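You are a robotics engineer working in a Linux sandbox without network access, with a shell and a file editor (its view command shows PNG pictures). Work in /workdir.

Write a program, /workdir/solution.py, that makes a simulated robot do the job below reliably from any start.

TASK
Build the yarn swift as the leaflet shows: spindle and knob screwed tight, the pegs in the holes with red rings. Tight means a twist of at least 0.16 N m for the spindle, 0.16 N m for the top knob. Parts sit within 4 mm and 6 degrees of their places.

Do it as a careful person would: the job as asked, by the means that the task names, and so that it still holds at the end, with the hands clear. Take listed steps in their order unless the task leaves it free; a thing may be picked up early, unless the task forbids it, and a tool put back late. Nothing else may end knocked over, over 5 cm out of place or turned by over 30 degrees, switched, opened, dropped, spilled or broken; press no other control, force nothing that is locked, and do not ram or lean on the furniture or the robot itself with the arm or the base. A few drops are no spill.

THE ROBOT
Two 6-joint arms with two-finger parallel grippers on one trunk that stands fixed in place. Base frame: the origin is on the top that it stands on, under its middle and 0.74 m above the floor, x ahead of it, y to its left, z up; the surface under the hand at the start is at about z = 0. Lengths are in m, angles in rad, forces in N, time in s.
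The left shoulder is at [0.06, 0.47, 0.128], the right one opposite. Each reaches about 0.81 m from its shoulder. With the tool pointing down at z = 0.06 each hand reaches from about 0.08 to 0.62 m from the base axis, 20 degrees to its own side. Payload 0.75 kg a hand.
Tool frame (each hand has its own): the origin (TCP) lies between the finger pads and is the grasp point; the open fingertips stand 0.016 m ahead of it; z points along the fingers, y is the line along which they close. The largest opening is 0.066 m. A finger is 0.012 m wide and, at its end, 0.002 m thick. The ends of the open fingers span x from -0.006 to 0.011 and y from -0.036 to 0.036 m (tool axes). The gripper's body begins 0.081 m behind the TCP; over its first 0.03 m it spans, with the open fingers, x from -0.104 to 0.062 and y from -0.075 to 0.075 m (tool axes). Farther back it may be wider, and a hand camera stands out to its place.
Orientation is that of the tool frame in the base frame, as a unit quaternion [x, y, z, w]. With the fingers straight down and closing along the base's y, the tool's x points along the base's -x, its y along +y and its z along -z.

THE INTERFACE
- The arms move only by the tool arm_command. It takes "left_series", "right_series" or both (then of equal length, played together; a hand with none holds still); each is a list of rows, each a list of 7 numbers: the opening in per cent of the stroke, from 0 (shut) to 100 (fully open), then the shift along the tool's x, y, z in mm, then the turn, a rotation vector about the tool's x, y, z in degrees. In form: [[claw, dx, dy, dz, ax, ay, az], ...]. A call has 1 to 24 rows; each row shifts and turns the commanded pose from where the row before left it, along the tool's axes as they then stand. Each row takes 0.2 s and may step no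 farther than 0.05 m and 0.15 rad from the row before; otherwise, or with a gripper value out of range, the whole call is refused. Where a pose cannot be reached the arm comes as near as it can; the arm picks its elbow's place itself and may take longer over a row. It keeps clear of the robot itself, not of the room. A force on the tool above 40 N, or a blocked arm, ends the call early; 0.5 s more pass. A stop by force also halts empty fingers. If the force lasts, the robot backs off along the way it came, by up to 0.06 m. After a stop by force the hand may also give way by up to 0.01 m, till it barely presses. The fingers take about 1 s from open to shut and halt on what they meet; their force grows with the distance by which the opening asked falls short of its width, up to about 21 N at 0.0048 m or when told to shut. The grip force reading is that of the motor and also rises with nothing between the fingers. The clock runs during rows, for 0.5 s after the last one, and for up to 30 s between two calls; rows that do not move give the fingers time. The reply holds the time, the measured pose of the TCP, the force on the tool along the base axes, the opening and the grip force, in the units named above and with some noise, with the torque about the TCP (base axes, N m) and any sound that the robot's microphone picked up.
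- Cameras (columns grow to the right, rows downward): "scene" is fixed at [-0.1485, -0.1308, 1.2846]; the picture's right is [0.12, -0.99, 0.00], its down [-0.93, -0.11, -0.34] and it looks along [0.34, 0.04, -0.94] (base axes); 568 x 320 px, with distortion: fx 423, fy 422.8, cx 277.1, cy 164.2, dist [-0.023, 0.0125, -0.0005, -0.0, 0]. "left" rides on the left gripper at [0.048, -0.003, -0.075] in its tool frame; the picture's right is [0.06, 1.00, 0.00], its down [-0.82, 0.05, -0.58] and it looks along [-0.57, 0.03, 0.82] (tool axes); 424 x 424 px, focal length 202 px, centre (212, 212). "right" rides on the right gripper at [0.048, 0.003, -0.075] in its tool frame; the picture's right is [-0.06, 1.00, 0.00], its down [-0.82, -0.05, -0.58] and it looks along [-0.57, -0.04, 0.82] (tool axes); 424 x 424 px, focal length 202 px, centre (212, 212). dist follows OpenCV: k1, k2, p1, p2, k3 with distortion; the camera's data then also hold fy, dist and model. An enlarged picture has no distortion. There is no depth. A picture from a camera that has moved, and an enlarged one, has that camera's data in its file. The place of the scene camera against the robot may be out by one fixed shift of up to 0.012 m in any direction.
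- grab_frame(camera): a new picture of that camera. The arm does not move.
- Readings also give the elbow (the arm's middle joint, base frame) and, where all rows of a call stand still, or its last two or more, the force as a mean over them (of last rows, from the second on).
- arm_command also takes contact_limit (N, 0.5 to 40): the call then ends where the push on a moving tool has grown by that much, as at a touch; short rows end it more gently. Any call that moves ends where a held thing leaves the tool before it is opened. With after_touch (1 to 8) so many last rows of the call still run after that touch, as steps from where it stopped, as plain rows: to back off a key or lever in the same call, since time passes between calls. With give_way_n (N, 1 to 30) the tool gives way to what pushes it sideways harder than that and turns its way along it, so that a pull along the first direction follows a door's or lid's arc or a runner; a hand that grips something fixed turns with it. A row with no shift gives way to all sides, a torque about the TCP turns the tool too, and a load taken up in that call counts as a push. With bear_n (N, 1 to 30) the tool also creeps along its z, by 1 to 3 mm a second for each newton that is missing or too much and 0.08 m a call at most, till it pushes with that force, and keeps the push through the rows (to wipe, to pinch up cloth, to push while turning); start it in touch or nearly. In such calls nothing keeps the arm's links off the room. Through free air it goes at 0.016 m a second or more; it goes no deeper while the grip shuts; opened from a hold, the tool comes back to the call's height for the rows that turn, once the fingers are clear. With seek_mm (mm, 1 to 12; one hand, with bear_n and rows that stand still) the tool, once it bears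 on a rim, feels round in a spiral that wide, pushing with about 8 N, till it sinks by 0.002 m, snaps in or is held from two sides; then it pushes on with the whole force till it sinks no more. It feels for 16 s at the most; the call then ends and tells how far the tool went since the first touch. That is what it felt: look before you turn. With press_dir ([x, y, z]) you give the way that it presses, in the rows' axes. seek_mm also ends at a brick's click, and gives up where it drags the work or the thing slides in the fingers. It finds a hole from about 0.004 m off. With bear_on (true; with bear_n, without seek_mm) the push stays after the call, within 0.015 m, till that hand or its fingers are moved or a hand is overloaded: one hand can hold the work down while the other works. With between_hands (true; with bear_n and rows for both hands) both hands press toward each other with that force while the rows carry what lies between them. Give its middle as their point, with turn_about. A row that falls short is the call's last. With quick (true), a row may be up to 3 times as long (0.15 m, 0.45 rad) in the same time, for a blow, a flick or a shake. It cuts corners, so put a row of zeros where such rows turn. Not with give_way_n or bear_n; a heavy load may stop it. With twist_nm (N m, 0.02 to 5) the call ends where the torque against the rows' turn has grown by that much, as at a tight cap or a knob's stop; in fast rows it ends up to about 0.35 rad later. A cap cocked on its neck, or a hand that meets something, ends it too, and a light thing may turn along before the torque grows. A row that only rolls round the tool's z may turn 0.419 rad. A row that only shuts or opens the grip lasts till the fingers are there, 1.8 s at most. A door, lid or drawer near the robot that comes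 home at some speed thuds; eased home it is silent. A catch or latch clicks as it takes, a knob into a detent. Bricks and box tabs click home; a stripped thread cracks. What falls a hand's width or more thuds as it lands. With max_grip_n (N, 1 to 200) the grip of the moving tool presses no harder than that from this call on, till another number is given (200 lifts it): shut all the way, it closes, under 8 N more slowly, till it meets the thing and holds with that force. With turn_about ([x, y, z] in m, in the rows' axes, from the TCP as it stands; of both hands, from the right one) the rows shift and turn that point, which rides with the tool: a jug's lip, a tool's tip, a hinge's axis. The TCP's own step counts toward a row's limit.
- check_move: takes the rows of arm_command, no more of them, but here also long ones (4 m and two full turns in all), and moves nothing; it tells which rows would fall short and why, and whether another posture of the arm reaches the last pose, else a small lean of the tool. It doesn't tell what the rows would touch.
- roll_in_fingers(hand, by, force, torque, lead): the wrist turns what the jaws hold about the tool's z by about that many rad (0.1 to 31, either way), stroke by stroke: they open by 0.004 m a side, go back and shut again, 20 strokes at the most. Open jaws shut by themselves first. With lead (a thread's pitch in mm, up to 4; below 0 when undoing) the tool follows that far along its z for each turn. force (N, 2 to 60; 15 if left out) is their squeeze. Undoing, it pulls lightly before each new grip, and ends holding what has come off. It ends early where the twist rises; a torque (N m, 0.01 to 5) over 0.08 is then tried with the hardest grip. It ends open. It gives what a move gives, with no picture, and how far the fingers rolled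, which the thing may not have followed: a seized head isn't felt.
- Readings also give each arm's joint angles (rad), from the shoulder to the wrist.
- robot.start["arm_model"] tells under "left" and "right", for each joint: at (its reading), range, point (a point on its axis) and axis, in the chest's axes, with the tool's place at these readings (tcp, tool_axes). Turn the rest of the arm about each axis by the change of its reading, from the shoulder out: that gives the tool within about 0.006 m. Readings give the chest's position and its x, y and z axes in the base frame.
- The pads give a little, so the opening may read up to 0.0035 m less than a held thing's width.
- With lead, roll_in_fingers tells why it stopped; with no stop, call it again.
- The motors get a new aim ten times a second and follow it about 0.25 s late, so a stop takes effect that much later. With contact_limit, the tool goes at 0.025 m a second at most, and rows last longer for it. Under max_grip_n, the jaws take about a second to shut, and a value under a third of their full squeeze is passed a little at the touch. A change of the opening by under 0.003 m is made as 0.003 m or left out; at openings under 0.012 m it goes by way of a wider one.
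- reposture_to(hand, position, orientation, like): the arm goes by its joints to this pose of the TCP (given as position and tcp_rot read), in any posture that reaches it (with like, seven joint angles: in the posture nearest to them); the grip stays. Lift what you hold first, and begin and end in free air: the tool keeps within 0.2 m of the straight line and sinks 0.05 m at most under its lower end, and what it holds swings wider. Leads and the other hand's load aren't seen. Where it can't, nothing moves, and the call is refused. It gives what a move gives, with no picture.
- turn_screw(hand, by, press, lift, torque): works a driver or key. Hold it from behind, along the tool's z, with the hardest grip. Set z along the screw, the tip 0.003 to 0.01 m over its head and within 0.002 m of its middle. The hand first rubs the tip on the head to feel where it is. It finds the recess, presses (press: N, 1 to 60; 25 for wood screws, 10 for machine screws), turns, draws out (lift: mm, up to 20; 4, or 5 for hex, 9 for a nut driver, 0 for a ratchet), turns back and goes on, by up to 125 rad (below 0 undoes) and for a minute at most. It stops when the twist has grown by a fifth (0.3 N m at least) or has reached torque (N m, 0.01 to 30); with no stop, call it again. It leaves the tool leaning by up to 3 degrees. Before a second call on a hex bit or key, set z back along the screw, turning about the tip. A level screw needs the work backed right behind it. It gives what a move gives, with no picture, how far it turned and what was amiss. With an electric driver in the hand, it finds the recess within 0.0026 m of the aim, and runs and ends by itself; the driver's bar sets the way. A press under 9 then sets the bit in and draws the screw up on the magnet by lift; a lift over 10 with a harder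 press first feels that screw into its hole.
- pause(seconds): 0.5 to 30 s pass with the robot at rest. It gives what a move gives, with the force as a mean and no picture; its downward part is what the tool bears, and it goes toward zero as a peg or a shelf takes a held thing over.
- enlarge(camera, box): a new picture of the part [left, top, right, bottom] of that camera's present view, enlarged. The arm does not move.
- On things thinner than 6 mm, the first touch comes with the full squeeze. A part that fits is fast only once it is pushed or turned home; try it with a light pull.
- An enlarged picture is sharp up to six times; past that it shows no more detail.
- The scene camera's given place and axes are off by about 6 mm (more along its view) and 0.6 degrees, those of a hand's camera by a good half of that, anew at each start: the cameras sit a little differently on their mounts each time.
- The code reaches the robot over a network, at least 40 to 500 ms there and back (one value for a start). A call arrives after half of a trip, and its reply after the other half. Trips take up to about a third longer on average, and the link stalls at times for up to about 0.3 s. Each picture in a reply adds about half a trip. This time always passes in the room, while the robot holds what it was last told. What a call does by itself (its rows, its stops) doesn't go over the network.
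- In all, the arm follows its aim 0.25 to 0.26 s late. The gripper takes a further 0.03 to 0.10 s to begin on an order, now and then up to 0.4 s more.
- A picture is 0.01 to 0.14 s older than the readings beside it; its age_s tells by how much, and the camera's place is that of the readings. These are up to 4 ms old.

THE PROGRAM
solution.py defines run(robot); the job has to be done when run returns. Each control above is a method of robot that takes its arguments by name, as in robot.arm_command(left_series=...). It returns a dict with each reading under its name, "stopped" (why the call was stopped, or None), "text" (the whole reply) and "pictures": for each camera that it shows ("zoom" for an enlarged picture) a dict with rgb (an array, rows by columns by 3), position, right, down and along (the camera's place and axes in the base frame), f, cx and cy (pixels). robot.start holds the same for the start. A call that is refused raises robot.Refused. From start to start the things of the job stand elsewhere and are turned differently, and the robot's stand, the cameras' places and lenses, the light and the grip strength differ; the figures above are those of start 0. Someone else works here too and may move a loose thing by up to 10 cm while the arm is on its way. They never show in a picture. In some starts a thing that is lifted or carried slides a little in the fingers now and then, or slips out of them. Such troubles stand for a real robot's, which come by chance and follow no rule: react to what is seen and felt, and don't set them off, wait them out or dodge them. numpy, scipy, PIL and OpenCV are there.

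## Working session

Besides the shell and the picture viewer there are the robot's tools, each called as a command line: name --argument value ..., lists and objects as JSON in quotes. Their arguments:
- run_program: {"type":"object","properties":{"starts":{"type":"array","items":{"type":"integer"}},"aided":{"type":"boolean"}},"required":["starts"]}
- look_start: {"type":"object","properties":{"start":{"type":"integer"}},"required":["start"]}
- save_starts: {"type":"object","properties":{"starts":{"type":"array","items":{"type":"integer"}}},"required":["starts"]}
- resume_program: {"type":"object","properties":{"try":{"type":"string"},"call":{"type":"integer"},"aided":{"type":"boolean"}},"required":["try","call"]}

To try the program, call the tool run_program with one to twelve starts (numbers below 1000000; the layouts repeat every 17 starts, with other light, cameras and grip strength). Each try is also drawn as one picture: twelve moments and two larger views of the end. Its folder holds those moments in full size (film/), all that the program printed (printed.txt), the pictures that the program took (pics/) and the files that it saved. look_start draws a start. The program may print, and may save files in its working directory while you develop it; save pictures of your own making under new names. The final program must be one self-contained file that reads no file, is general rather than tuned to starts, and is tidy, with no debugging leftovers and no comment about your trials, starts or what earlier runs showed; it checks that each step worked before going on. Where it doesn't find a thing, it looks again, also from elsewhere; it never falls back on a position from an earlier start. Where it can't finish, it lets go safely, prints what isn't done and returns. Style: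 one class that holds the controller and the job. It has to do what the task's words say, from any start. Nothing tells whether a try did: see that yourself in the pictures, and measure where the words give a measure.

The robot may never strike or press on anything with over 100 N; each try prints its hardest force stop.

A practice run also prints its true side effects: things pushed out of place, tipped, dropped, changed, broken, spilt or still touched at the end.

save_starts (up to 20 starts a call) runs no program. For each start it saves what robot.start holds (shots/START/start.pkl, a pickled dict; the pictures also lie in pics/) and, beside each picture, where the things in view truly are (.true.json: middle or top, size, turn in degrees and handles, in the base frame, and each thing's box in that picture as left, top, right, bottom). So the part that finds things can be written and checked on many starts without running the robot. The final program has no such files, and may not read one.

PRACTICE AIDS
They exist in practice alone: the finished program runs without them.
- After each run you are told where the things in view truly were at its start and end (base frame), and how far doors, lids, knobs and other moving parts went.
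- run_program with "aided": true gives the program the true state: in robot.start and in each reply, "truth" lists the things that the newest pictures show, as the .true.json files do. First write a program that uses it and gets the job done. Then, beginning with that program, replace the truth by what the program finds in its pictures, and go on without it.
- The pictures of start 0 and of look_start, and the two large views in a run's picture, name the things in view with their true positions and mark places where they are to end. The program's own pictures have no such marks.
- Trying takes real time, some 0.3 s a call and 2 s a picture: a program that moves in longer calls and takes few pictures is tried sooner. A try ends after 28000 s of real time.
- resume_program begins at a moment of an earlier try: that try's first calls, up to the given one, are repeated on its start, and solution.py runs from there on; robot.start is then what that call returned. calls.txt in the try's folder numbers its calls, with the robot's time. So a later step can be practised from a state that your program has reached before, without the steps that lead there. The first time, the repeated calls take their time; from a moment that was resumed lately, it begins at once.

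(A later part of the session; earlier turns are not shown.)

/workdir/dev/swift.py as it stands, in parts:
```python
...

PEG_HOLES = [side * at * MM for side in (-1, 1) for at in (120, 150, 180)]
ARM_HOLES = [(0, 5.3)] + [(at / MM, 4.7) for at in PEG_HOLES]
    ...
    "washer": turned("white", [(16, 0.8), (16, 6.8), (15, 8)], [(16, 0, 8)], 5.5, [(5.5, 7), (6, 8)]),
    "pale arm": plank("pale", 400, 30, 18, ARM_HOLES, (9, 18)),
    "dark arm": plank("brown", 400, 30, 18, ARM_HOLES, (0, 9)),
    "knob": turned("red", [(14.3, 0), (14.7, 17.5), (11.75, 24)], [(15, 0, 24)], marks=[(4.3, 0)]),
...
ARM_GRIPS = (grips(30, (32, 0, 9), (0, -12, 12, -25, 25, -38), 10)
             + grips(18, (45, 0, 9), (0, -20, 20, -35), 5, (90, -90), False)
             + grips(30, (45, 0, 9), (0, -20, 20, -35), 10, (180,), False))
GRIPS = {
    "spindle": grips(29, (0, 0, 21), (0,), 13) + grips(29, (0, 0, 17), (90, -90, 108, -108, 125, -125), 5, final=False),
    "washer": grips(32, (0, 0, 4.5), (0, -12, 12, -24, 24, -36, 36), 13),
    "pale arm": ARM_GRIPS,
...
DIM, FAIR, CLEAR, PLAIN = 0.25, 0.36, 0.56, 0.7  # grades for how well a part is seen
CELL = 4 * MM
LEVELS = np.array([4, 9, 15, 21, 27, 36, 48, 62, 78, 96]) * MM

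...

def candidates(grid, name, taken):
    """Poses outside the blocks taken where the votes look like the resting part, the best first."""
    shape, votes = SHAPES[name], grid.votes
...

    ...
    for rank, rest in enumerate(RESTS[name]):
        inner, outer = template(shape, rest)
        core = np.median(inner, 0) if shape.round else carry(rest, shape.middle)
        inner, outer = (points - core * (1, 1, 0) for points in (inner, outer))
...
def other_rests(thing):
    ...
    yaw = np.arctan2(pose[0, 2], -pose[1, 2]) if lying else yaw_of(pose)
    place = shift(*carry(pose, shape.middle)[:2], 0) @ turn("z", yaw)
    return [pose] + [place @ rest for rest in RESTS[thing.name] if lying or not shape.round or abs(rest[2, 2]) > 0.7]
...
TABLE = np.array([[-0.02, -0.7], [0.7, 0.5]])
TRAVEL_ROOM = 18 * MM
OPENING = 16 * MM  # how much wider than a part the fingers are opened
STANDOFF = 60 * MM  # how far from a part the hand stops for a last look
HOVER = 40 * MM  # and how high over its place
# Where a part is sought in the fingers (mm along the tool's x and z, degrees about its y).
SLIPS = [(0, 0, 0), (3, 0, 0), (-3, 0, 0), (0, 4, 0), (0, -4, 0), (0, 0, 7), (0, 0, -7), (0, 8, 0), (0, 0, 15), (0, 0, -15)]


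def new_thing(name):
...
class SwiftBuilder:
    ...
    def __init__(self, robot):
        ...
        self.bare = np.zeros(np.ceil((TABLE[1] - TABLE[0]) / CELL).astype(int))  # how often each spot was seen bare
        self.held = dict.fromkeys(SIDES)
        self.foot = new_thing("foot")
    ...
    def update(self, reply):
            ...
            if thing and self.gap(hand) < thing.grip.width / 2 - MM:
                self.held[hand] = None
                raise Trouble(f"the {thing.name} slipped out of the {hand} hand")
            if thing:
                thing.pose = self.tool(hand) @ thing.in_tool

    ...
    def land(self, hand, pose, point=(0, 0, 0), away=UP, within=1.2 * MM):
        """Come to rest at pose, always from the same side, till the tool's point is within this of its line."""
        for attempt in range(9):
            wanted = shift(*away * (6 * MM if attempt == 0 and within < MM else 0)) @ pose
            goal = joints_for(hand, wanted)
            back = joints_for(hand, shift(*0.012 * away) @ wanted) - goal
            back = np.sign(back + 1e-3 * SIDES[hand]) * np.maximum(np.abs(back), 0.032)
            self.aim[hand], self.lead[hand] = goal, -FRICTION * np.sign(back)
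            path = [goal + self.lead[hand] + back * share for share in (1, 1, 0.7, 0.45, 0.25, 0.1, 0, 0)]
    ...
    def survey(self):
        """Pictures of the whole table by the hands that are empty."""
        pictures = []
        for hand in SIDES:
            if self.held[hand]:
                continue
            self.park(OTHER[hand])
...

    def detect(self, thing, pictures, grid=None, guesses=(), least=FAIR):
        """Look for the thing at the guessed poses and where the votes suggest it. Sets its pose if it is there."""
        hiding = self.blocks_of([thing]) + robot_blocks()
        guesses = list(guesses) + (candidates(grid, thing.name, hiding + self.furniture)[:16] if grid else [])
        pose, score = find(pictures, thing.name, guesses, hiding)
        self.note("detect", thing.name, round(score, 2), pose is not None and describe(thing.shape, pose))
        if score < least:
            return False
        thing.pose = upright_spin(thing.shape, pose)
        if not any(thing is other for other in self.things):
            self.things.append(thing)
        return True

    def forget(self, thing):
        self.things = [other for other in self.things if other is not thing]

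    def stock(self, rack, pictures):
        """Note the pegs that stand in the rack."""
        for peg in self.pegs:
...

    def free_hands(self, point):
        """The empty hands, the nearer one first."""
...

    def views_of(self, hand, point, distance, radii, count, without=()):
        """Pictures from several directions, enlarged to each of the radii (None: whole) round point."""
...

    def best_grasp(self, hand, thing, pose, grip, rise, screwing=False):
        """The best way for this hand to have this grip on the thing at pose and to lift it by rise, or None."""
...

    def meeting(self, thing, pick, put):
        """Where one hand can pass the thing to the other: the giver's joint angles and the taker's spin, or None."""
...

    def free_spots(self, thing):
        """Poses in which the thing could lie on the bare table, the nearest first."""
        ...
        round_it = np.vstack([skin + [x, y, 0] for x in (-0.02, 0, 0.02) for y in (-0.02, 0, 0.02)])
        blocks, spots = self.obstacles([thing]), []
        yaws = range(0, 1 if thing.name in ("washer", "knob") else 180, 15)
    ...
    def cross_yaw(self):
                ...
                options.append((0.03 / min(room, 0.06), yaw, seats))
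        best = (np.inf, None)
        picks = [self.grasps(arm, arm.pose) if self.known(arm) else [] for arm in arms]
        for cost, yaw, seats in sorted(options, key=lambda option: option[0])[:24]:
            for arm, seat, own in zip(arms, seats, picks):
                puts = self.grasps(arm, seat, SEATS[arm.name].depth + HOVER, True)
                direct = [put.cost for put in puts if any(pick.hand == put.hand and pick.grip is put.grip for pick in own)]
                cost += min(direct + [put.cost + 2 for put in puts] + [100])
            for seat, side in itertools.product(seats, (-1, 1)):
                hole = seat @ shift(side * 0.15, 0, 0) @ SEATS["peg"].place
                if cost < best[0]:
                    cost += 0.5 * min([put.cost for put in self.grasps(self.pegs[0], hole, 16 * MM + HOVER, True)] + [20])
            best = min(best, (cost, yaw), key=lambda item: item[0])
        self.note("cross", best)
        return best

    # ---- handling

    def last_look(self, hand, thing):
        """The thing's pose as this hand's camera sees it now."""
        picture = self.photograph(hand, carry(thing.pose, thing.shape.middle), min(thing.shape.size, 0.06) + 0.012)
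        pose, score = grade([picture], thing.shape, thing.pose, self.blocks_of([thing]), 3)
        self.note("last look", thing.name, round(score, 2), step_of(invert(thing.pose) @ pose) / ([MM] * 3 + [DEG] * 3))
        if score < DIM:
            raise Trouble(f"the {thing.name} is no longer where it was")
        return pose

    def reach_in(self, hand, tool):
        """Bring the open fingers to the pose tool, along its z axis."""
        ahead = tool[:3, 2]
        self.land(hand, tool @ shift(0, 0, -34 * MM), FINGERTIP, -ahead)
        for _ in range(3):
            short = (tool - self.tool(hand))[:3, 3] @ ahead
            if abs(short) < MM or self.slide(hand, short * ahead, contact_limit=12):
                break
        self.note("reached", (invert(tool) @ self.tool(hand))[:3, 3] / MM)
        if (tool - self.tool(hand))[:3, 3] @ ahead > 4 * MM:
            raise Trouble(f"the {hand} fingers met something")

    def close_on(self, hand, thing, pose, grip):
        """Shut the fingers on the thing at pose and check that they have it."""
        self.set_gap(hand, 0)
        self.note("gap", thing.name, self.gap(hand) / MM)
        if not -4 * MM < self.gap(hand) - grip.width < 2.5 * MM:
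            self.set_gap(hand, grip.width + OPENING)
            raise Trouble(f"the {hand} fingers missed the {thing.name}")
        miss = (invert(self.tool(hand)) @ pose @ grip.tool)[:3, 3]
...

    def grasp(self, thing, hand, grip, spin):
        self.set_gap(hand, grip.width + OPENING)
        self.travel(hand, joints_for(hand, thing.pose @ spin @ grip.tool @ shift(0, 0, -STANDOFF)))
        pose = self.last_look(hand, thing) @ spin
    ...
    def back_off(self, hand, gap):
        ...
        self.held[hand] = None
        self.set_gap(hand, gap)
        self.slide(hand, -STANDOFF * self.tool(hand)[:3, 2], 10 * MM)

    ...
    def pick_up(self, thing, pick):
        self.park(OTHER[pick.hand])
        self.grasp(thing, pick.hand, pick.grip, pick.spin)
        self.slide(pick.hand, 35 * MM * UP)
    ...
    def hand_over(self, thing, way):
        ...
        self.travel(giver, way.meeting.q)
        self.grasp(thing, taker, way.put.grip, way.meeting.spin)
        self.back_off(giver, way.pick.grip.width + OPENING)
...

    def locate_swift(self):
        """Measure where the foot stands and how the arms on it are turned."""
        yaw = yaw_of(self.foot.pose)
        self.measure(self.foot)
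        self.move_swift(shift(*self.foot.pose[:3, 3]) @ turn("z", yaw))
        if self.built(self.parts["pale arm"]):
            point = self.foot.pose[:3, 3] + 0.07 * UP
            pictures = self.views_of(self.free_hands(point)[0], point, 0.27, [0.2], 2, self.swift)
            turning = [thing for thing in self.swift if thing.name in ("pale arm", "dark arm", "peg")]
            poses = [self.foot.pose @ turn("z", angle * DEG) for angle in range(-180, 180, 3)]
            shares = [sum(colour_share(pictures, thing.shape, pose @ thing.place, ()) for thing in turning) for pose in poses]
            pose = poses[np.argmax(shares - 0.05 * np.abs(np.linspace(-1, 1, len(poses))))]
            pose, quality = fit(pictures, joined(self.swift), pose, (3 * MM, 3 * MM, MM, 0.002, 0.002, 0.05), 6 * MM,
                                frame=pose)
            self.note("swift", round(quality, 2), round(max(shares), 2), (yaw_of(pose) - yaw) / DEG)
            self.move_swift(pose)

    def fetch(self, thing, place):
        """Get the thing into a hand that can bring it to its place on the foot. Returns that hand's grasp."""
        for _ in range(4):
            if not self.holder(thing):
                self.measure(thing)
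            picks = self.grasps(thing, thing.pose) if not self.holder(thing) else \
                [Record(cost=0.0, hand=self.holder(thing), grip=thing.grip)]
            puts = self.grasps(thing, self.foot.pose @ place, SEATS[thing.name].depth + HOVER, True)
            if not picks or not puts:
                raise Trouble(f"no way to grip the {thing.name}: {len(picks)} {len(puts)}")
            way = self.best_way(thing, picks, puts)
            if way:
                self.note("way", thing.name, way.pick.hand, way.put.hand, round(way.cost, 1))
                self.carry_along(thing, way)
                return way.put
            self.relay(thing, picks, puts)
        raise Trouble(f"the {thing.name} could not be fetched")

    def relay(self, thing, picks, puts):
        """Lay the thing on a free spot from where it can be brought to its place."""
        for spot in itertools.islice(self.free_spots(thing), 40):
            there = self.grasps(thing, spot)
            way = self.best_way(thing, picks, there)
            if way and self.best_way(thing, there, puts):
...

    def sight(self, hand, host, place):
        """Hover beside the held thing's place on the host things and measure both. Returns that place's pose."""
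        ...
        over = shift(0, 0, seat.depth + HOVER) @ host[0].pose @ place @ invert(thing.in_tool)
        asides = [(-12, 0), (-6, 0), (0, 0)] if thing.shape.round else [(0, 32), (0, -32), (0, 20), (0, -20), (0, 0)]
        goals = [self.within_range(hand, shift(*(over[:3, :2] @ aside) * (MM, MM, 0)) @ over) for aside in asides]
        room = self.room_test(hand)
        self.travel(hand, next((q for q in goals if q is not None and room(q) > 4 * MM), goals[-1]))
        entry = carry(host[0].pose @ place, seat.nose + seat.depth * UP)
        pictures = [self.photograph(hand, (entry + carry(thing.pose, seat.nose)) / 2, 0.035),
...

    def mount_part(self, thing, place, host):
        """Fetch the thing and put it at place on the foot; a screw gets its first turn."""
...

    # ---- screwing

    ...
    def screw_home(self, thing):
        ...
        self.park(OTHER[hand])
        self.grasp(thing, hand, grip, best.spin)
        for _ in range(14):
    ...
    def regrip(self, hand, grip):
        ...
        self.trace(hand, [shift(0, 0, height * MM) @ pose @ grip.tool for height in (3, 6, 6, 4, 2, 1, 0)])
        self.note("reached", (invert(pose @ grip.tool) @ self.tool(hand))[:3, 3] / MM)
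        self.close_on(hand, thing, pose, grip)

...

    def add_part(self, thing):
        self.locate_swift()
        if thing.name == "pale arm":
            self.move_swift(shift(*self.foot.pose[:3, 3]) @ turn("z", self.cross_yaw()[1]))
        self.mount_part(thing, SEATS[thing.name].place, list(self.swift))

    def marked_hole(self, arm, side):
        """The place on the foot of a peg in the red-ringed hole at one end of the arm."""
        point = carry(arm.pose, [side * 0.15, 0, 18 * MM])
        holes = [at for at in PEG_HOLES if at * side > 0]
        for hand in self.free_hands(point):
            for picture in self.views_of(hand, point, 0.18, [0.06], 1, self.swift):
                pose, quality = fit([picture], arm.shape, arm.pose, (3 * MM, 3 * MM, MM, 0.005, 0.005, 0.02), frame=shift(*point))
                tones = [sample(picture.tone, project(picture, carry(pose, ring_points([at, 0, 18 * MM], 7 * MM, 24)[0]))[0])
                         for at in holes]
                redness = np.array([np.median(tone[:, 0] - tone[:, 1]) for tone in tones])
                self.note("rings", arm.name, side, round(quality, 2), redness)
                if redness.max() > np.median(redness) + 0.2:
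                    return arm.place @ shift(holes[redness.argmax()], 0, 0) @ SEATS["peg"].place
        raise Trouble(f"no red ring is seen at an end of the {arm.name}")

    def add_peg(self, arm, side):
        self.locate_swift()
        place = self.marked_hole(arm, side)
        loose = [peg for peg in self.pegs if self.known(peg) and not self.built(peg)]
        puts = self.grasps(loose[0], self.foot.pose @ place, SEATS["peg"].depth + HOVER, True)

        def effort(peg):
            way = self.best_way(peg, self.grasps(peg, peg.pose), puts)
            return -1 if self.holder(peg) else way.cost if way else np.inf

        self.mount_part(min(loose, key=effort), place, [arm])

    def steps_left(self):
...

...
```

View /workdir/view/a.png

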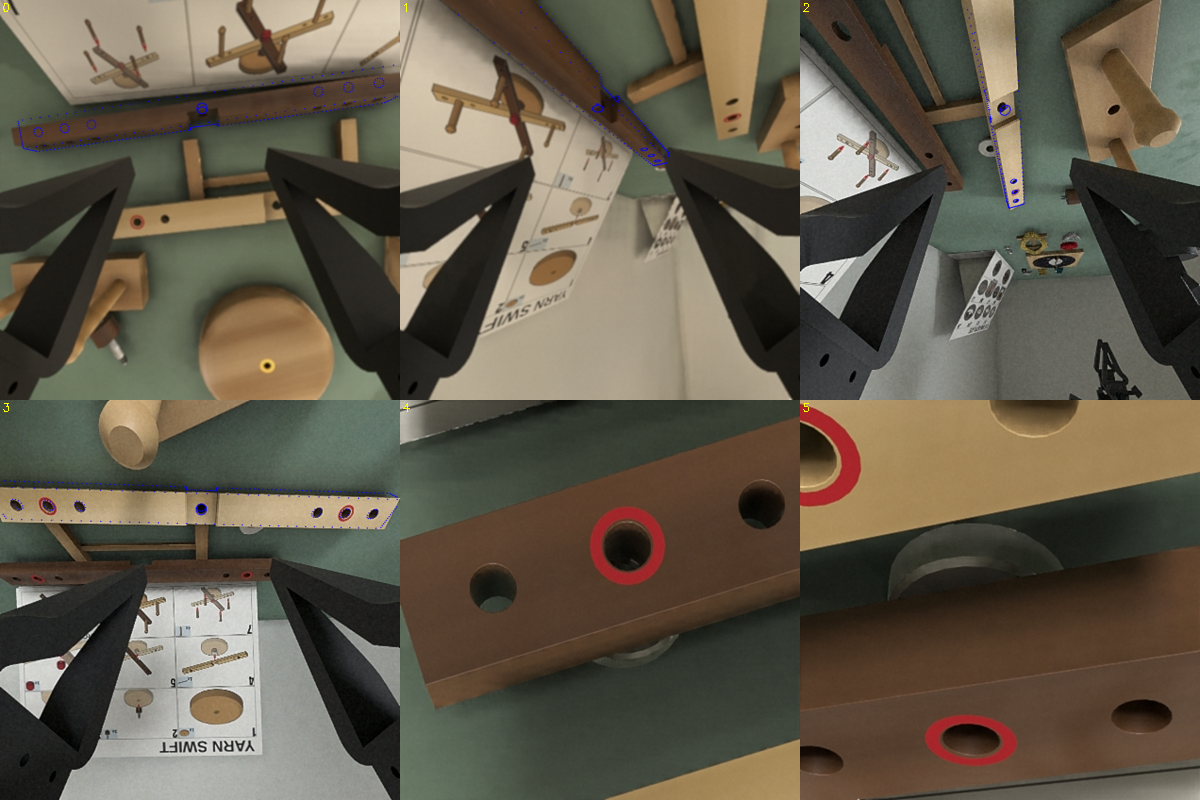

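```bash
cd /workdir; grep -ohE "\['[^]]*'\]" runs/02[5-8]_start0/replies.txt | cut -c1-110 | sort | uniq -c | sort -rn | head -8; cat > /tmp/e.py <<'EOF'
from tools.ed import *
sub('b_shapes','''(90, -90, 108, -108, 125, -125), 5, final=False),''','''(90, -90, 108, -108, 125, -125), 5, final=False)
    + grips(10, (0, 0, 49), (90, -90, 65, -65), 8, final=False, cost=1.0),''')
sub('b_shapes','grips(18, (45, 0, 9), (0, -20, 20, -35), 5, (90, -90), False)','grips(18, (45, 0, 9), (0, -20, 20, -35), 9, (90, -90), False)')
sub('c_y','LEVELS = np.array([4, 9, 15, 21, 27, 36, 48,','LEVELS = np.array([4, 9, 15, 21, 27, 38, 48,')
sub('c_y','''def candidates(grid, name, taken):
    """Poses outside the blocks taken where the votes look like the resting part, the best first."""''','''def candidates(grid, name, taken, floor=0.0):
    """Poses outside the blocks taken where the votes look like the part resting on floor, the best first."""''')
sub('c_y','''        inner, outer = template(shape, rest)
''','''        rest = shift(0, 0, floor) @ rest
        inner, outer = template(shape, rest)
''')
sub('c_y','''    place = shift(*carry(pose, shape.middle)[:2], 0) @''','''    place = shift(*carry(pose, shape.middle)[:2], FOOT_TOP * (carry(pose, shape.skin)[:, 2].min() > 0.028)) @''')
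sub('b_shapes','''PEG_HOLES = [''','''FOOT_TOP = 34 * MM
PEG_HOLES = [''')
sub('d_motion','''STANDOFF = 60''','''# For picks in ever tighter places: that opening, the least room round the hand, and the fingers' leans in degrees.
LEEWAYS = [(OPENING, 3 * MM, (0,)), (9 * MM, 2 * MM, (0,)), (13 * MM, 2 * MM, (-12, 12)), (8 * MM, -MM, (0, -8, 8))]
STANDOFF = 60''')
sub('d_motion','''                self.held[hand] = None
                raise Trouble''','''                self.held[hand] = None
                thing.pose = shift(*carry(thing.pose, thing.shape.middle)[:2], 0) @ turn("z", yaw_of(thing.pose)) \\
                    @ RESTS[thing.name][0]
                raise Trouble''')
sub('d_motion','''        for attempt in range(9):
''','''        room = self.room_test(hand)
        for attempt in range(9):
''')
sub('d_motion','''            back = np.sign(back + 1e-3 * SIDES[hand]) * np.maximum(np.abs(back), 0.032)
''','''            backs = [np.sign(back + 1e-3 * SIDES[hand]) * np.maximum(np.abs(back), least) * (side, 1, 1, 1, 1, 1)
                     for least in (0.032, 0.02) for side in (1, -1)]
            back = max(backs, key=lambda back: min(room(goal + back), 4 * MM))
''')
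between('e_find','    def detect(','    def forget','''    def detect(self, thing, pictures, grid=None, guesses=(), least=FAIR):
        """Look for the thing at the guessed poses and where the votes suggest it. Sets its pose if it is there."""
        hiding, guesses = self.blocks_of([thing]) + robot_blocks(), list(guesses)
        if grid:
            guesses += candidates(grid, thing.name, hiding + self.furniture)[:16]
        if grid and self.swift and thing.shape.size < 0.06:
            guesses += [pose for pose in candidates(grid, thing.name, hiding, FOOT_TOP)
                        if np.linalg.norm(carry(pose, thing.shape.middle)[:2] - self.foot.pose[:2, 3]) < 0.075]
        pose, score = find(pictures, thing.name, guesses, hiding)
        self.note("detect", thing.name, round(score, 2), pose is not None and describe(thing.shape, pose))
        if score < least:
            return False
        thing.pose = upright_spin(thing.shape, pose)
        if not self.known(thing):
            self.things.append(thing)
        return True

''')
between('e_find','    def free_hands(','    def views_of','''    def lookers(self, point):
        """The hands in the order in which they should look at point: empty ones first, then the nearer one."""
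        return sorted(SIDES, key=lambda hand: (bool(self.held[hand]), np.linalg.norm(shoulder(hand) - point)))

''')
between('e_find','    def views_of',None,'''    def views_of(self, point, distance, radii, count, without=()):
        """Pictures from several directions, enlarged to each of the radii (None: whole) round point."""
        sights, pictures = [], []
        for hand in self.lookers(point):
            if not sights:
                self.park(OTHER[hand])
                self.set_gap(hand, 0 if self.held[hand] else FULL_GAP)
                while len(sights) < count and (sight := self.go_to_view(hand, point, distance, without, sights)) is not None:
                    sights.append(sight)
                    pictures += [self.photograph(hand, point if radius else None, radius) for radius in radii]
        return pictures

    def close_ups(self, thing):
        point, size = carry(thing.pose, thing.shape.middle), thing.shape.size
        if thing is self.foot:
            point, size = point + 0.035 * UP, max(0.09, *(other.shape.size for other in self.swift))
        radii = [size + 0.015] + [0.05] * int(size > 0.1)
        return self.views_of(point, 0.16 + 0.3 * size, radii, 2, [thing, *self.swift])

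    def look_round(self, thing, points):
        """Look for the thing round the points."""
        pictures = [picture for point in points
                    for picture in self.views_of(point * (1, 1, 0) + 0.02 * UP, 0.24, [None], 4 // len(points), [thing])]
        return self.detect(thing, pictures, self.count_votes(pictures, np.mean(points, 0), 0.2 + thing.shape.size))

    def search(self, thing):
        """Find a thing that isn't where it was: round that place, all over the table, then under the loose arms."""
        self.note("search", thing.name)
        self.forget(thing)
        if thing.rack:
            rack, thing.rack = thing.rack, None
            self.measure(rack)
            raise Trouble("a peg is not where it was in its rack")
        if thing.pose is not None and self.look_round(thing, [carry(thing.pose, thing.shape.middle)]):
            return
        if self.surveys < SURVEYS_AT_MOST:
            self.take_stock(self.survey())
        for arm in (self.parts["dark arm"], self.parts["pale arm"]):
            if not self.known(thing) and thing.name == "washer" and self.known(arm):
                place = arm.pose
                self.set_aside(arm, [block(place, (-0.23, 0.23), (-0.04, 0.04), (-0.03, 0.03))])
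                self.look_round(thing, carry(place, [[-0.11, 0, 0], [0.11, 0, 0]]))
        if not self.known(thing):
            raise Trouble(f"the {thing.name} is nowhere to be seen")

    def measure(self, thing):
        """Measure from close by how the thing lies, searching for it if it has gone. Returns the pictures."""
        missed = []
        for _ in range(4):
            if not self.known(thing):
                self.search(thing)
            pictures = self.close_ups(thing)
            near = fit(pictures, thing.shape, thing.pose, (0.02, 0.02, MM, 0.001, 0.001, 0.1), 12 * MM)[0]
            if self.detect(thing, pictures, guesses=other_rests(thing) + [near], least=CLOSE_UP_GRADES.get(thing.name, 0.45)):
                if thing.name in GRIPS and thing.name != "washer" and not thing.rack:
                    thing.pose = upright_spin(thing.shape, right_way_up(pictures, thing, self.blocks_of([thing])))
                if thing.name == "rack":
                    self.stock(thing, self.views_of(thing.pose[:3, 3] + 0.06 * UP, 0.22, [0.1], 2, [thing, *self.pegs]))
                return pictures
            middle = carry(thing.pose, thing.shape.middle)
            if thing.shape.size < 0.06 and any(np.linalg.norm(middle - other) < 0.012 for other in missed):
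                self.furniture += thing.shape.blocks(thing.pose)  # something else that only looks like it
            missed.append(middle)
            self.forget(thing)
        raise Trouble(f"the {thing.name} could not be measured")
''')
sub('c_y','CELL = 4 * MM','CLOSE_UP_GRADES = {"foot": 0.3, "rack": FAIR, "spindle": FAIR}\nCELL = 4 * MM')
sub('d_motion','''        pictures = []
        for hand in SIDES:
            if self.held''','''        pictures = []
        self.surveys += 1
        for hand in SIDES:
            if self.held''')
sub('d_motion','''        self.held = dict''','''        self.surveys = 0
        self.held = dict''')
sub('d_motion','TRAVEL_ROOM = 18','SURVEYS_AT_MOST = 6\nTRAVEL_ROOM = 18')
between('f_plan','    def best_grasp(','    def meeting','''    def best_grasp(self, hand, thing, pose, grip, rise, screwing=False, leeway=LEEWAYS[0]):
        """The best way for this hand to have this grip on the thing at pose and to lift it by rise, or None."""
        opening, margin, leans = leeway
        pads, gap, options = grip.tool @ shift(0, 0, 8 * MM), grip.width + opening, []
        for angle, lean in itertools.product(range(0, 360, 15 if thing.shape.round else 180), leans):
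            spin = turn("z", angle * DEG) @ pads @ turn("x", lean * DEG) @ invert(pads)
            tool = pose @ spin @ grip.tool
            cost = grip.cost + 0.5 * (1 + tool[2, 2]) + self.posture_cost(hand, tool)
            if screwing and cost < np.inf:
                cost += abs(joints_for(hand, tool)[5] + STROKE / 2)
            options.append((cost, spin, tool))
        floor = min(carry(pose, thing.shape.skin)[:, 2].min(), 5 * MM) - 6 * MM
        best, room = None, None
        for cost, spin, tool in sorted(options, key=lambda option: option[0]):
            if cost >= (best.cost if best else np.inf):
                break
            room = room or self.room_test(hand, gap, thing, floor)
            stations = [tool, shift(0, 0, rise) @ tool, tool @ shift(0, 0, -STANDOFF), tool @ shift(0, 0, -STANDOFF / 2)]
            if screwing:
                stations += [tool @ turn("z", roll - joints_for(hand, tool)[5]) for roll in np.linspace(-1, 1, 7) * STROKE / 2]
            least = np.inf
            for station in stations:
                q = self.within_range(hand, station, 0.01) if least >= margin else None
                least = -1 if q is None else min(least, room(q))
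            if least >= margin:
                tips = tool_balls(tool, gap)[:, :3]
                cost += 4 * MM / max(least, MM + least / 2) + 0.3 * (~self.is_bare(tips[tips[:, 2] < 13 * MM])).sum()
                if not best or cost < best.cost:
                    best = Record(cost=cost, hand=hand, grip=grip, spin=spin, gap=gap)
        return best

    def grasps(self, thing, pose, leeway=LEEWAYS[0]):
        found = [self.best_grasp(hand, thing, pose, grip, 35 * MM, False, leeway) for hand in SIDES for grip in GRIPS[thing.name]]
        return sorted(filter(None, found), key=lambda grasp: grasp.cost)

    def picks(self, thing):
        """The grasps that the thing can be taken with, or the one that it is held with."""
        if self.holder(thing):
            return [Record(cost=0.0, hand=self.holder(thing), grip=thing.grip)]
        return next(filter(None, (self.grasps(thing, thing.pose, leeway) for leeway in LEEWAYS)), [])

    def puts(self, thing, pose):
        """The grasps with which the thing can be built in at pose."""
        found = [self.best_grasp(hand, thing, pose, grip, SEATS[thing.name].depth + HOVER, thing.name in SCREWS)
                 for hand in SIDES for grip in GRIPS[thing.name] if grip.final]
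        return sorted(filter(None, found), key=lambda grasp: grasp.cost)

''')
between('f_plan','        best = (np.inf, None)',None,'''        best = (np.inf, None)
        for cost, yaw, seats in sorted(options, key=lambda option: option[0])[:30]:
            with self.supposing(arms):
                for thing, seat in zip(arms, seats):
                    if cost < best[0]:
                        cost += self.effort(thing, seat)
                        thing.pose = seat
                if cost < best[0] and self.known(self.parts["knob"]):
                    cost += 0.5 * min([pick.cost for pick in self.picks(self.parts["knob"])] + [40])
                for seat, side in itertools.product(seats, (-1, 1)):
                    hole = seat @ shift(side * 0.15, 0, 0) @ SEATS["peg"].place
                    if cost < best[0]:
                        cost += 0.5 * min([put.cost for put in self.puts(self.pegs[0], hole)] + [40])
            best = min(best, (cost, yaw), key=lambda item: item[0])
        self.note("cross", best)
        if best[1] is None:
            raise Trouble("the arms have no room on the foot")
        return best[1]

    @contextlib.contextmanager
    def supposing(self, things):
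        """Within this, the things' poses may be changed on trial."""
        poses = [thing.pose for thing in things]
        try:
            yield
        finally:
            for thing, pose in zip(things, poses):
                thing.pose = pose

    def effort(self, thing, pose):
        """Roughly how hard it is to bring the thing to pose."""
        picks, puts = self.picks(thing) if self.known(thing) else [], self.puts(thing, pose)
        costs = [pick.cost + put.cost + 2.5 * (pick.hand != put.hand or pick.grip is not put.grip)
                 for pick in picks for put in puts]
        return min(costs + [put.cost + 20 for put in puts] + [100])

    def can_screw(self, foot, margin):
        """Whether the screws can be turned with the foot at this pose, and anywhere within margin of it."""
        return all(any(all(self.best_grasp(hand, self.parts[name], shift(x, y, 0) @ foot @ SEATS[name].place, GRIPS[name][0],
                                           10 * MM + HOVER, True) for x, y in margin * np.array([(-1, 0), (1, 0), (0, -1), (0, 1)]))
                       for hand in SIDES) for name in SCREWS if not self.parts[name].tight)

    def best_shove(self):
        """How to push the foot a short way to where its screws can be turned: the hand, its pose and the way."""
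        blocks, centre = self.obstacles(self.swift), self.foot.pose[:3, 3]
        skin = np.vstack([carry(thing.pose, thing.shape.skin) for thing in self.swift]
                         + [ring_points(centre + 0.015 * UP, 0.075, 36)[0]])
        for length, angle in itertools.product((0.02, 0.03, 0.04, 0.06, 0.08, 0.11), np.arange(0, 360, 15) * DEG):
            ahead = np.array([np.cos(angle), np.sin(angle), 0])
            if distances(blocks, skin + length * ahead).min() < 5 * MM \\
                    or not self.can_screw(shift(*length * ahead) @ self.foot.pose, 8 * MM):
                continue
            for pitch, hand, side, behind in itertools.product((0, -20, 20, -35, 35), SIDES, (0, np.pi), (0.08, 0.09, 0.1)):
                tool = pointing(centre - behind * ahead + 0.014 * UP, angle + side, pitch * DEG) @ shift(*-FINGERTIP)
                room, beside = self.room_test(hand, FULL_GAP, None, 0), self.room_test(hand, FULL_GAP, self.foot, 0)
                qs = [self.within_range(hand, pose, 0.01) for pose in (
                    tool, tool @ shift(0, 0, -STANDOFF), shift(*(length + 0.015) * ahead) @ tool)]
                if all(q is not None for q in qs) and min(room(qs[0]), room(qs[1]), beside(qs[2])) > 4 * MM:
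                    balls = tool_balls(tool, FULL_GAP)
                    gap = (distances(self.foot.shape.blocks(self.foot.pose), balls[:, :3]) - balls[:, 3]).min()
                    return hand, tool, (length + gap + 4 * MM) * ahead
        raise Trouble("the foot stands where the screws can't be turned")
''')
sub('g_handle','''    def reach_in(self, hand, tool):
        """Bring the open fingers to the pose tool, along its z axis."""
        ahead = tool[:3, 2]
        self.land(hand, tool @ shift(0, 0, -34 * MM), FINGERTIP, -ahead)
        for _ in range(3):
            short = (tool - self.tool(hand))[:3, 3] @ ahead
            if abs(short) < MM or''','''    def reach_in(self, hand, tool):
        """Bring the open fingers to the pose tool, along its z axis."""
        self.land(hand, tool @ shift(0, 0, -34 * MM), FINGERTIP, -tool[:3, 2])
        self.advance(hand, tool)

    def advance(self, hand, tool):
        ahead = tool[:3, 2]
        for _ in range(3):
            short = (tool - self.tool(hand))[:3, 3] @ ahead
            if abs(short) < 1.3 * MM or''')
sub('g_handle','''    def close_on(self, hand, thing, pose, grip):
        """Shut the fingers on the thing at pose and check that they have it."""
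''','''    def close_on(self, hand, thing, pose, grip):
        """Shut the fingers on the thing at pose and check that they have it."""
        gap = self.gap(hand)
''')
sub('g_handle','''            self.set_gap(hand, grip.width + OPENING)
            raise''','''            self.set_gap(hand, gap)
            raise''')
sub('g_handle','''    def grasp(self, thing, hand, grip, spin):
        self.set_gap(hand, grip.width + OPENING)
''','''    def grasp(self, thing, plan, spin):
        hand, grip = plan.hand, plan.grip
        self.set_gap(hand, plan.gap)
''')
sub('g_handle','self.grasp(thing, pick.hand, pick.grip, pick.spin)','self.grasp(thing, pick, pick.spin)')
sub('g_handle','self.grasp(thing, taker, way.put.grip, way.meeting.spin)','self.grasp(thing, way.put, way.meeting.spin)')
sub('h_job','self.grasp(thing, hand, grip, best.spin)','self.grasp(thing, best, best.spin)')
sub('h_job','''        self.note("reached", (invert(pose @ grip.tool) @ self.tool(hand))[:3, 3] / MM)
''','''        self.advance(hand, pose @ grip.tool)
''')
between('h_job','    def locate_swift','    def sight','''    def locate_swift(self):
        """Measure where the foot stands and how the arms on it are turned, and see that the newest part is still on."""
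        yaw, last = yaw_of(self.foot.pose), self.swift[-1]
        pictures = self.measure(self.foot)
        pose = shift(*self.foot.pose[:3, 3]) @ turn("z", yaw)
        turning = [thing for thing in self.swift if thing.name in ("pale arm", "dark arm", "peg")]
        if turning:
            pose = max((pose @ turn("z", angle) for angle in np.arange(-180, 180, 3) * DEG), key=lambda pose: sum(
                colour_share(pictures, thing.shape, pose @ thing.place, ()) for thing in turning) + 0.05 * np.cos(yaw_of(pose) - yaw))
        pose, quality = fit(pictures, joined(self.swift), pose, (3 * MM, 3 * MM, MM, 0.002, 0.002, 0.05 * bool(turning)), 6 * MM,
                            frame=pose)
        self.move_swift(pose)
        score = grade(pictures, last.shape, last.pose, self.blocks_of([last]))[1]
        self.note("swift", round(quality, 2), round(score, 2), round((yaw_of(pose) - yaw) / DEG, 1))
        if score < DIM and last is not self.foot and not last.tight:
            self.check(last)

    def check(self, thing):
        """Look closely at a part of the swift, and strike it off if it isn't in its place."""
        pictures = self.close_ups(thing)
        pose, score = grade(pictures, thing.shape, thing.pose, self.blocks_of([thing]), 2)
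        miss = carry(pose, thing.shape.middle) - carry(thing.pose, thing.shape.middle)
        self.note("check", thing.name, round(score, 2), miss / MM, round(tilt_of(pose) / DEG, 1))
        if score < DIM or np.linalg.norm(miss) > 8 * MM:
            self.swift = [other for other in self.swift if other is not thing]
            raise Trouble(f"the {thing.name} is not in its place")

    def shove_foot(self):
        hand, tool, way = self.best_shove()
        self.note("shove", hand, way / MM)
        self.park(OTHER[hand])
        self.set_gap(hand, FULL_GAP)
        self.travel(hand, joints_for(hand, tool @ shift(0, 0, -STANDOFF)))
        self.reach_in(hand, tool)
        self.slide(hand, way, 4 * MM)
        self.slide(hand, -0.012 * unit(way))
        self.back_off(hand, FULL_GAP)
        self.move_swift(shift(*way - 0.012 * unit(way)) @ self.foot.pose)

    def clear_picks(self, thing):
        """The ways to take the thing, once a loose part that lies in the way is set aside."""
        for _ in range(3):
            if not self.holder(thing):
                self.measure(thing)
            picks = self.picks(thing)
            if picks:
                return picks
            skin = carry(thing.pose, thing.shape.skin)
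            loose = [(distances(other.shape.blocks(other.pose), skin).min(), other) for other in self.parts.values()
                     if self.known(other) and other is not thing and not self.built(other)]
            gap, other = min(loose, key=lambda item: item[0], default=(1, None))
            if gap > 0.04:
                break
            self.set_aside(other, [column(shift(*point[:2], 0), 0.04, (0, 0.03)) for point in skin[::4]])
        raise Trouble(f"there is no room to take the {thing.name}")

    def set_aside(self, thing, keep_off):
        self.measure(thing)
        self.relay(thing, self.picks(thing), None, keep_off)

    def fetch(self, thing, place):
        """Get the thing into a hand that can bring it to its place on the foot. Returns that hand's grasp."""
        for _ in range(3):
            picks, puts = self.clear_picks(thing), self.puts(thing, self.foot.pose @ place)
            if not puts:
                raise Trouble(f"the place of the {thing.name} is out of reach")
            way = self.best_way(thing, picks, puts)
            if way:
                self.note("way", thing.name, way.pick.hand, way.put.hand, round(way.cost, 1))
                self.carry_along(thing, way)
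                return way.put
            self.relay(thing, picks, puts)
        raise Trouble(f"the {thing.name} could not be fetched")

    def relay(self, thing, picks, puts=None, keep_off=()):
        """Lay the thing on a free spot, if possible one from where one of the puts can follow."""
        options = []
        for spot in itertools.islice(self.free_spots(thing, keep_off), 40 if picks else 0):
            there = self.grasps(thing, spot)
            way = self.best_way(thing, picks, there)
            if way:
                onward = self.best_way(thing, there, puts) if puts else way
                options.append((way.cost + (onward.cost if onward else 50), spot, way))
                if sum(cost < 50 for cost, _, _ in options) > 3:
                    break
        if not options:
            raise Trouble(f"there is no free spot for the {thing.name}")
        _, spot, way = min(options, key=lambda option: option[0])
        self.note("relay", thing.name, spot[:3, 3], way.pick.hand, way.put.hand)
        self.carry_along(thing, way)
        self.put_down(way.put.hand, spot @ way.put.spin)

''')
sub('f_plan','def free_spots(self, thing):','def free_spots(self, thing, keep_off):')
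sub('f_plan','blocks, spots = self.obstacles([thing]), []','blocks, spots = self.obstacles([thing]) + list(keep_off), []')
sub('h_job','''[(0, 32), (0, -32), (0, 20), (0, -20), (0, 0)]''','''[(0, side * y) for y in (34, 26, 16, 0) for side in (1, -1)]''')
between('h_job','    def mount_part','    # ---- screwing','''    def start_screw(self, hand, pose):
        """Give the held screw its first turn in the thread at pose. Returns how high it then stands."""
        thing, roll = self.held[hand], self.joints(hand)[5]
        high = self.enter(hand, pose)
        self.stroke(hand)
        self.note("first stroke", (high - thing.pose[2, 3] + pose[2, 3]) / MM)
        if thing.pose[2, 3] - pose[2, 3] > high - 0.5 * MM:
            self.twist(hand, roll - self.joints(hand)[5], 2 * MM)
            raise Trouble(f"the thread of the {thing.name} does not catch")
        return thing.pose[2, 3] - pose[2, 3]

    def peg_height(self, hand, arm, place, pose):
        """How high the held peg is seen to stand over its place on the arm, which dips under the least push."""
        peg, hole = self.held[hand], carry(pose, 16 * MM * UP)
        picture = self.photograph(hand, hole, 0.055)
        fits = [fit([picture], arm.shape, shift(0, 0, -dip * MM) @ pose @ invert(place), (MM, MM, 4 * MM, 0.02, 0.02, 0.01),
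                    2 * MM, self.blocks_of([arm]), shift(*hole)) for dip in (0, 4, 8, 12)]
        seen, quality = max(fits, key=lambda item: item[1])
        self.note("peg", round(quality, 2), (seen @ place - pose)[:3, 3] / MM, (peg.pose - seen @ place)[:3, 3] / MM)
        return (peg.pose - seen @ place)[2, 3]

    def set_peg(self, hand, arm, place):
        peg = self.held[hand]
        for x, y in PECKS:
            pose = self.sight(hand, [arm], place)
            self.aim_at(hand, shift(*(pose @ invert(peg.in_tool))[:3, :2] @ (x, y) * (MM, MM, 0) + 19 * MM * UP) @ pose)
            for height, most in ((7 * MM, 11.5 * MM), (-2.5 * MM, 3 * MM)):
                self.slide(hand, ((pose - peg.pose)[2, 3] + height) * UP, 3 * MM)
                if self.peg_height(hand, arm, place, pose) > most:
                    break
            else:
                return
            self.slide(hand, ((pose - peg.pose)[2, 3] + 35 * MM) * UP)
        raise Trouble("the peg does not go into its hole")

    def mount_part(self, thing, place, arm=None):
        """Fetch the thing and put it at place on the foot, a peg into the arm."""
        put = self.fetch(thing, place)
        hand = put.hand
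        self.park(OTHER[hand])
        if arm:
            self.set_peg(hand, arm, invert(arm.place) @ place @ put.spin)
        elif thing.name in SCREWS:
            place = shift(0, 0, self.start_screw(hand, self.sight(hand, self.swift, place @ put.spin))) @ place
        else:
            self.enter(hand, self.sight(hand, self.swift, place @ put.spin))
        self.back_off(hand, put.gap)
        self.build_in(thing, place)

''')
sub('d_motion','''SLIPS = [''','''SLIPS = [''')
sub('d_motion','''(0, 0, 15), (0, 0, -15)]
''','''(0, 0, 15), (0, 0, -15)]
PECKS = [(0, 0), (0, 0), (1, 0), (-1, 0), (0, 1), (0, -1)]  # how far off its seen hole a peg is tried, in mm
''')
between('h_job','    def add_part','    def steps_left','''    def add_part(self, thing):
        for _ in range(3):
            if not self.can_screw(self.foot.pose, 4 * MM):
                self.shove_foot()
                self.locate_swift()
        if thing.name == "pale arm":
            for arm in (self.parts["dark arm"], thing):
                if not self.holder(arm):
                    self.measure(arm)
            self.move_swift(shift(*self.foot.pose[:3, 3]) @ turn("z", self.cross_yaw()))
        self.mount_part(thing, SEATS[thing.name].place)

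    def marked_hole(self, arm, side):
        """The place on the foot of a peg in the red-ringed hole at one end of the arm."""
        point = carry(arm.pose, [side * 0.15, 0, 18 * MM])
        holes = [at for at in PEG_HOLES if at * side > 0]
        for count in (1, 3):
            for picture in self.views_of(point, 0.18, [0.06], count, self.swift):
                pose, quality = fit([picture], arm.shape, arm.pose, (3 * MM, 3 * MM, MM, 0.005, 0.005, 0.02), frame=shift(*point))
                tones = [sample(picture.tone, project(picture, carry(pose, ring_points([at, 0, 18 * MM], 7 * MM, 24)[0]))[0])
                         for at in holes]
                redness = np.array([np.median(tone[:, 0] - tone[:, 1]) for tone in tones])
                self.note("rings", arm.name, side, round(quality, 2), redness)
                if redness.max() > np.median(redness) + 0.2:
                    return arm.place @ shift(holes[redness.argmax()], 0, 0) @ SEATS["peg"].place
        raise Trouble(f"no red ring is seen at an end of the {arm.name}")

    def add_peg(self, arm, side):
        place = self.marked_hole(arm, side)
        loose = [peg for peg in self.pegs if not self.built(peg)]
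        peg = min(loose, key=lambda peg: (not self.holder(peg), not peg.rack, self.effort(peg, self.foot.pose @ place)))
        self.mount_part(peg, place, arm)

    def look_over(self):
        """See that the pegs stand in their places, and take the hands away."""
        for peg in self.pegs:
            self.check(peg)
        for hand in SIDES:
            self.park(hand)
        self.finished = True

''')
sub('h_job','''        return steps
''','''        return steps + [("the last look", self.look_over, ())] * (not self.finished)
''')
sub('d_motion','''        self.surveys = 0
''','''        self.surveys = 0
        self.finished = False
''')
sub('i_run','''                method(*arguments)
''','''                if self.swift:
                    self.locate_swift()
                method(*arguments)
''')
EOF
tools/py /tmp/e.py; cat > /tmp/t7.py <<'EOF'
from dev.ds import *
import time
for st in map(int,sys.argv[1:]):
    b=builder(st); d=dataset(st); b.swift=[b.foot]; t0=time.time(); line=f'{st} L{st%17}'; TT=true_things(st,d['G'])[0]
    for n,_,pics in d['close']:
        if n in b.parts and b.known(b.parts[n]) and pics:
            t=b.parts[n]; P=[tone(p) for p in pics]
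            for p in P: p.table=b.table[p.hand]
            log=[]; b.note=lambda *w:log.append(w)
            ok=b.detect(t,P,guesses=other_rests(t),least=CLOSE_UP_GRADES.get(n,.45))
            if ok and n!='washer': t.pose=upright_spin(t.shape,right_way_up(P,t,b.blocks_of([t])))
            T=[u for u in TT if u.name==n][0]; line+=f' {n[:2]}{log[-1][2]}'
            if abs(tilt_of(t.pose)/DEG-T.raw['tilt'])>5: line+=f'(tilt {tilt_of(t.pose)/DEG:.0f} vs {T.raw["tilt"]})'
    if not b.can_screw(b.foot.pose,4*MM):
        h,tool,way=b.best_shove(); line+=f' SHOVE {h} {way*1000} tilt {180-tilt_of(tool)/DEG:.0f}'; b.foot.pose=shift(*way-0.012*unit(way))@b.foot.pose
    F=shift(*b.foot.pose[:3,3])
    for n in ('spindle','washer','pale arm','dark arm','knob'):
        t=b.parts[n]; t0=time.time()
        if n=='pale arm': yaw=b.cross_yaw(); F=F@turn('z',yaw); line+=f' | cross {log[-1][1][0]:.1f} {yaw/DEG:.0f} {time.time()-t0:.0f}s'; t0=time.time()
        seat=F@SEATS[n].place; picks=b.picks(t) if b.known(t) else []; puts=b.puts(t,seat); w=b.best_way(t,picks,puts)
        line+=f' | {n[:4]} '+(f'{fmt(w.pick)}>{fmt(w.put)}' if w else f'NONE {len(picks)},{len(puts)}')
        if picks: line+=f' o{(picks[0].gap-picks[0].grip.width)*1000:.0f}'*int(picks[0].gap-picks[0].grip.width<.015)
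        b.carry_along=lambda t,w:None; b.put_down=lambda h,p:None
        try:
            if picks and puts and not w: b.relay(t,picks,puts); line+=f' via {log[-1][2:]}'
            if n=='washer' and st in (19,21):
                for a in (b.parts['dark arm'],b.parts['pale arm']): b.relay(a,b.picks(a),None,[block(a.pose,(-0.23,0.23),(-0.04,0.04),(-0.03,0.03))]); line+=f' aside {log[-1][2:]}'
        except Trouble as e: line+=f' {e}'
        line+=f' {time.time()-t0:.0f}s'*(time.time()-t0>3); t.pose=seat
    print(line,flush=True)
EOF
rm /tmp/b*.pkl; (tools/py /tmp/t7.py 18 19 21 22 24 26 > /tmp/o1 2>&1 &  sleep 1; tools/py /tmp/t7.py 27 28 30 31 32 33 > /tmp/o2 2>&1; wait); cat /tmp/o1 /tmp/o2
```

```text
     33 ['taken']
      6 ['4.33 times; it has an f, cx and cy of its own']
      6 ['2.41 times; it has an f, cx and cy of its own']
      5 ['2.23 times; it has an f, cx and cy of its own']
      5 ['1.64 times; it has an f, cx and cy of its own']
      4 ['2.72 times; it has an f, cx and cy of its own']
      4 ['1.00 times; it has an f, cx and cy of its own']
      3 ['4.08 times; it has an f, cx and cy of its own']
18 L1 sp0.48 wa0.79 pa0.57 da0.62 kn0.56 | spin l1:0.5>r0:0.7 | wash r3:0.9>r3:0.6 | cross 2.6 128 30s | pale r0:0.3>r0:0.3 | dark r1:0.4>r1:0.5 | knob r0:0.4>r0:0.9
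19 L2 wa0.66 sp0.47 pa0.73 da0.77 kn0.59 | spin l4:0.5>r0:0.6 | wash NONE 0,9 aside (array([ 0.14, -0.3 ,  0.  ]), 'right', 'right') aside (array([0.18, 0.06, 0.  ]), 'left', 'left') 6s | cross 4.4 92 12s | pale l5:1.5>l5:0.8 | dark r1:0.4>r1:0.5 | knob r0:0.4>r0:0.9
21 L4 wa0.0(tilt 13 vs 0) sp0.51 pa0.58 da0.67 kn0.62 | spin l1:0.5>r0:0.8 | wash l3:0.5>l3:1.0 aside (array([0.22, 0.16, 0.  ]), 'right', 'right') aside (array([0.24, 0.16, 0.  ]), 'right', 'right') 3s | cross 3.9 124 22s | pale r0:0.3>r0:0.3 | dark r1:0.4>r1:0.5 | knob r0:0.5>r0:1.0
22 L5 wa0.73 sp0.47 pa0.7 da0.7 kn0.62 | spin l1:0.5>r0:0.7 | wash l6:0.9>l6:0.8 | cross 2.8 128 14s | pale r0:0.3>r0:0.3 | dark r1:0.5>r1:0.5 | knob NONE 3,1 via (array([ 0.24, -0.54,  0.  ]), 'right', 'right')
24 L7 wa0.8 sp0.48 pa0.71 da0.69 kn0.62 | spin NONE 5,1 via (array([0.2 , 0.04, 0.01]), 'right', 'right') 5s | wash l3:0.7>l3:0.9 | cross 3.2 12 18s | pale r0:0.3>r0:0.3 | dark r1:0.5>r1:0.6 | knob r0:1.3>r0:1.1
26 L9 wa0.74 sp0.44 pa0.79 da0.76 kn0.58 | spin NONE 4,1 via (array([0.31, 0.17, 0.01]), 'left', 'left') 6s | wash l4:0.9>l4:0.9 | cross 3.2 20 13s | pale r0:0.3>r0:0.3 | dark r1:0.4>r1:0.6 | knob r0:0.4>r0:1.2
27 L10 wa0.86 sp0.51 pa0.7 da0.73 kn0.57 SHOVE right [38.02  0.    0.  ] tilt 35 | spin NONE 1,1 via (array([0.14, 0.17, 0.01]), 'left', 'left') 5s | wash l2:0.6>l2:0.7 | cross 3.3 128 11s | pale r0:0.3>r0:0.4 | dark r1:0.4>r1:0.6 | knob NONE 4,1 via (array([ 0.34, -0.34,  0.  ]), 'right', 'right')
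28 L11 wa0.76 sp0.47 pa0.76 da0.78 kn0.57 | spin l4:1.1>r0:0.8 | wash l1:0.6>l1:0.7 | cross 3.6 112 24s | pale r0:0.3>r0:0.4 | dark r1:0.4>r1:0.5 | knob NONE 3,1 via (array([ 0.2 , -0.28,  0.  ]), 'right', 'right')
30 L13 wa0.65 pa0.66 da0.72 sp0.45 kn0.52 | spin NONE 1,1 o13 via (array([ 0.17, -0.09,  0.01]), 'right', 'right') 11s | wash r2:0.9>r2:0.5 | cross 2.6 156 20s | pale r0:0.3>r0:0.3 | dark r1:0.3>r1:0.5 | knob r0:0.5>r0:1.0
31 L14 wa0.76 sp0.45 pa0.66 da0.35(tilt 2 vs 90) kn0.54 | spin l2:0.6>r0:0.9 | wash l4:0.7>l4:0.8 | cross 12.1 0 12s | pale r1:0.4>r1:0.4 | dark l5:8.1>l5:1.1 o8 | knob NONE 3,1 via (array([ 0.3 , -0.18,  0.  ]), 'right', 'right')
32 L15 wa0.82 sp0.5 pa0.66(tilt 176 vs 0) da0.74 kn0.65 | spin l1:0.5>r0:0.6 | wash r5:1.0>r5:0.7 | cross 5.5 96 4s | pale NONE 4,6 via (array([ 0.42, -0.06,  0.  ]), 'right', 'left') | dark r1:0.3>r1:0.5 | knob r0:0.5>r0:1.0
33 L16 wa0.81 sp0.47 pa0.71 da0.68 kn0.65 | spin l1:0.7>r0:0.7 | wash l4:0.7>l4:0.7 | cross 3.5 124 16s | pale r0:0.8>r0:0.3 o9 | dark r1:0.4>r1:0.5 | knob r0:0.4>r0:0.9
```

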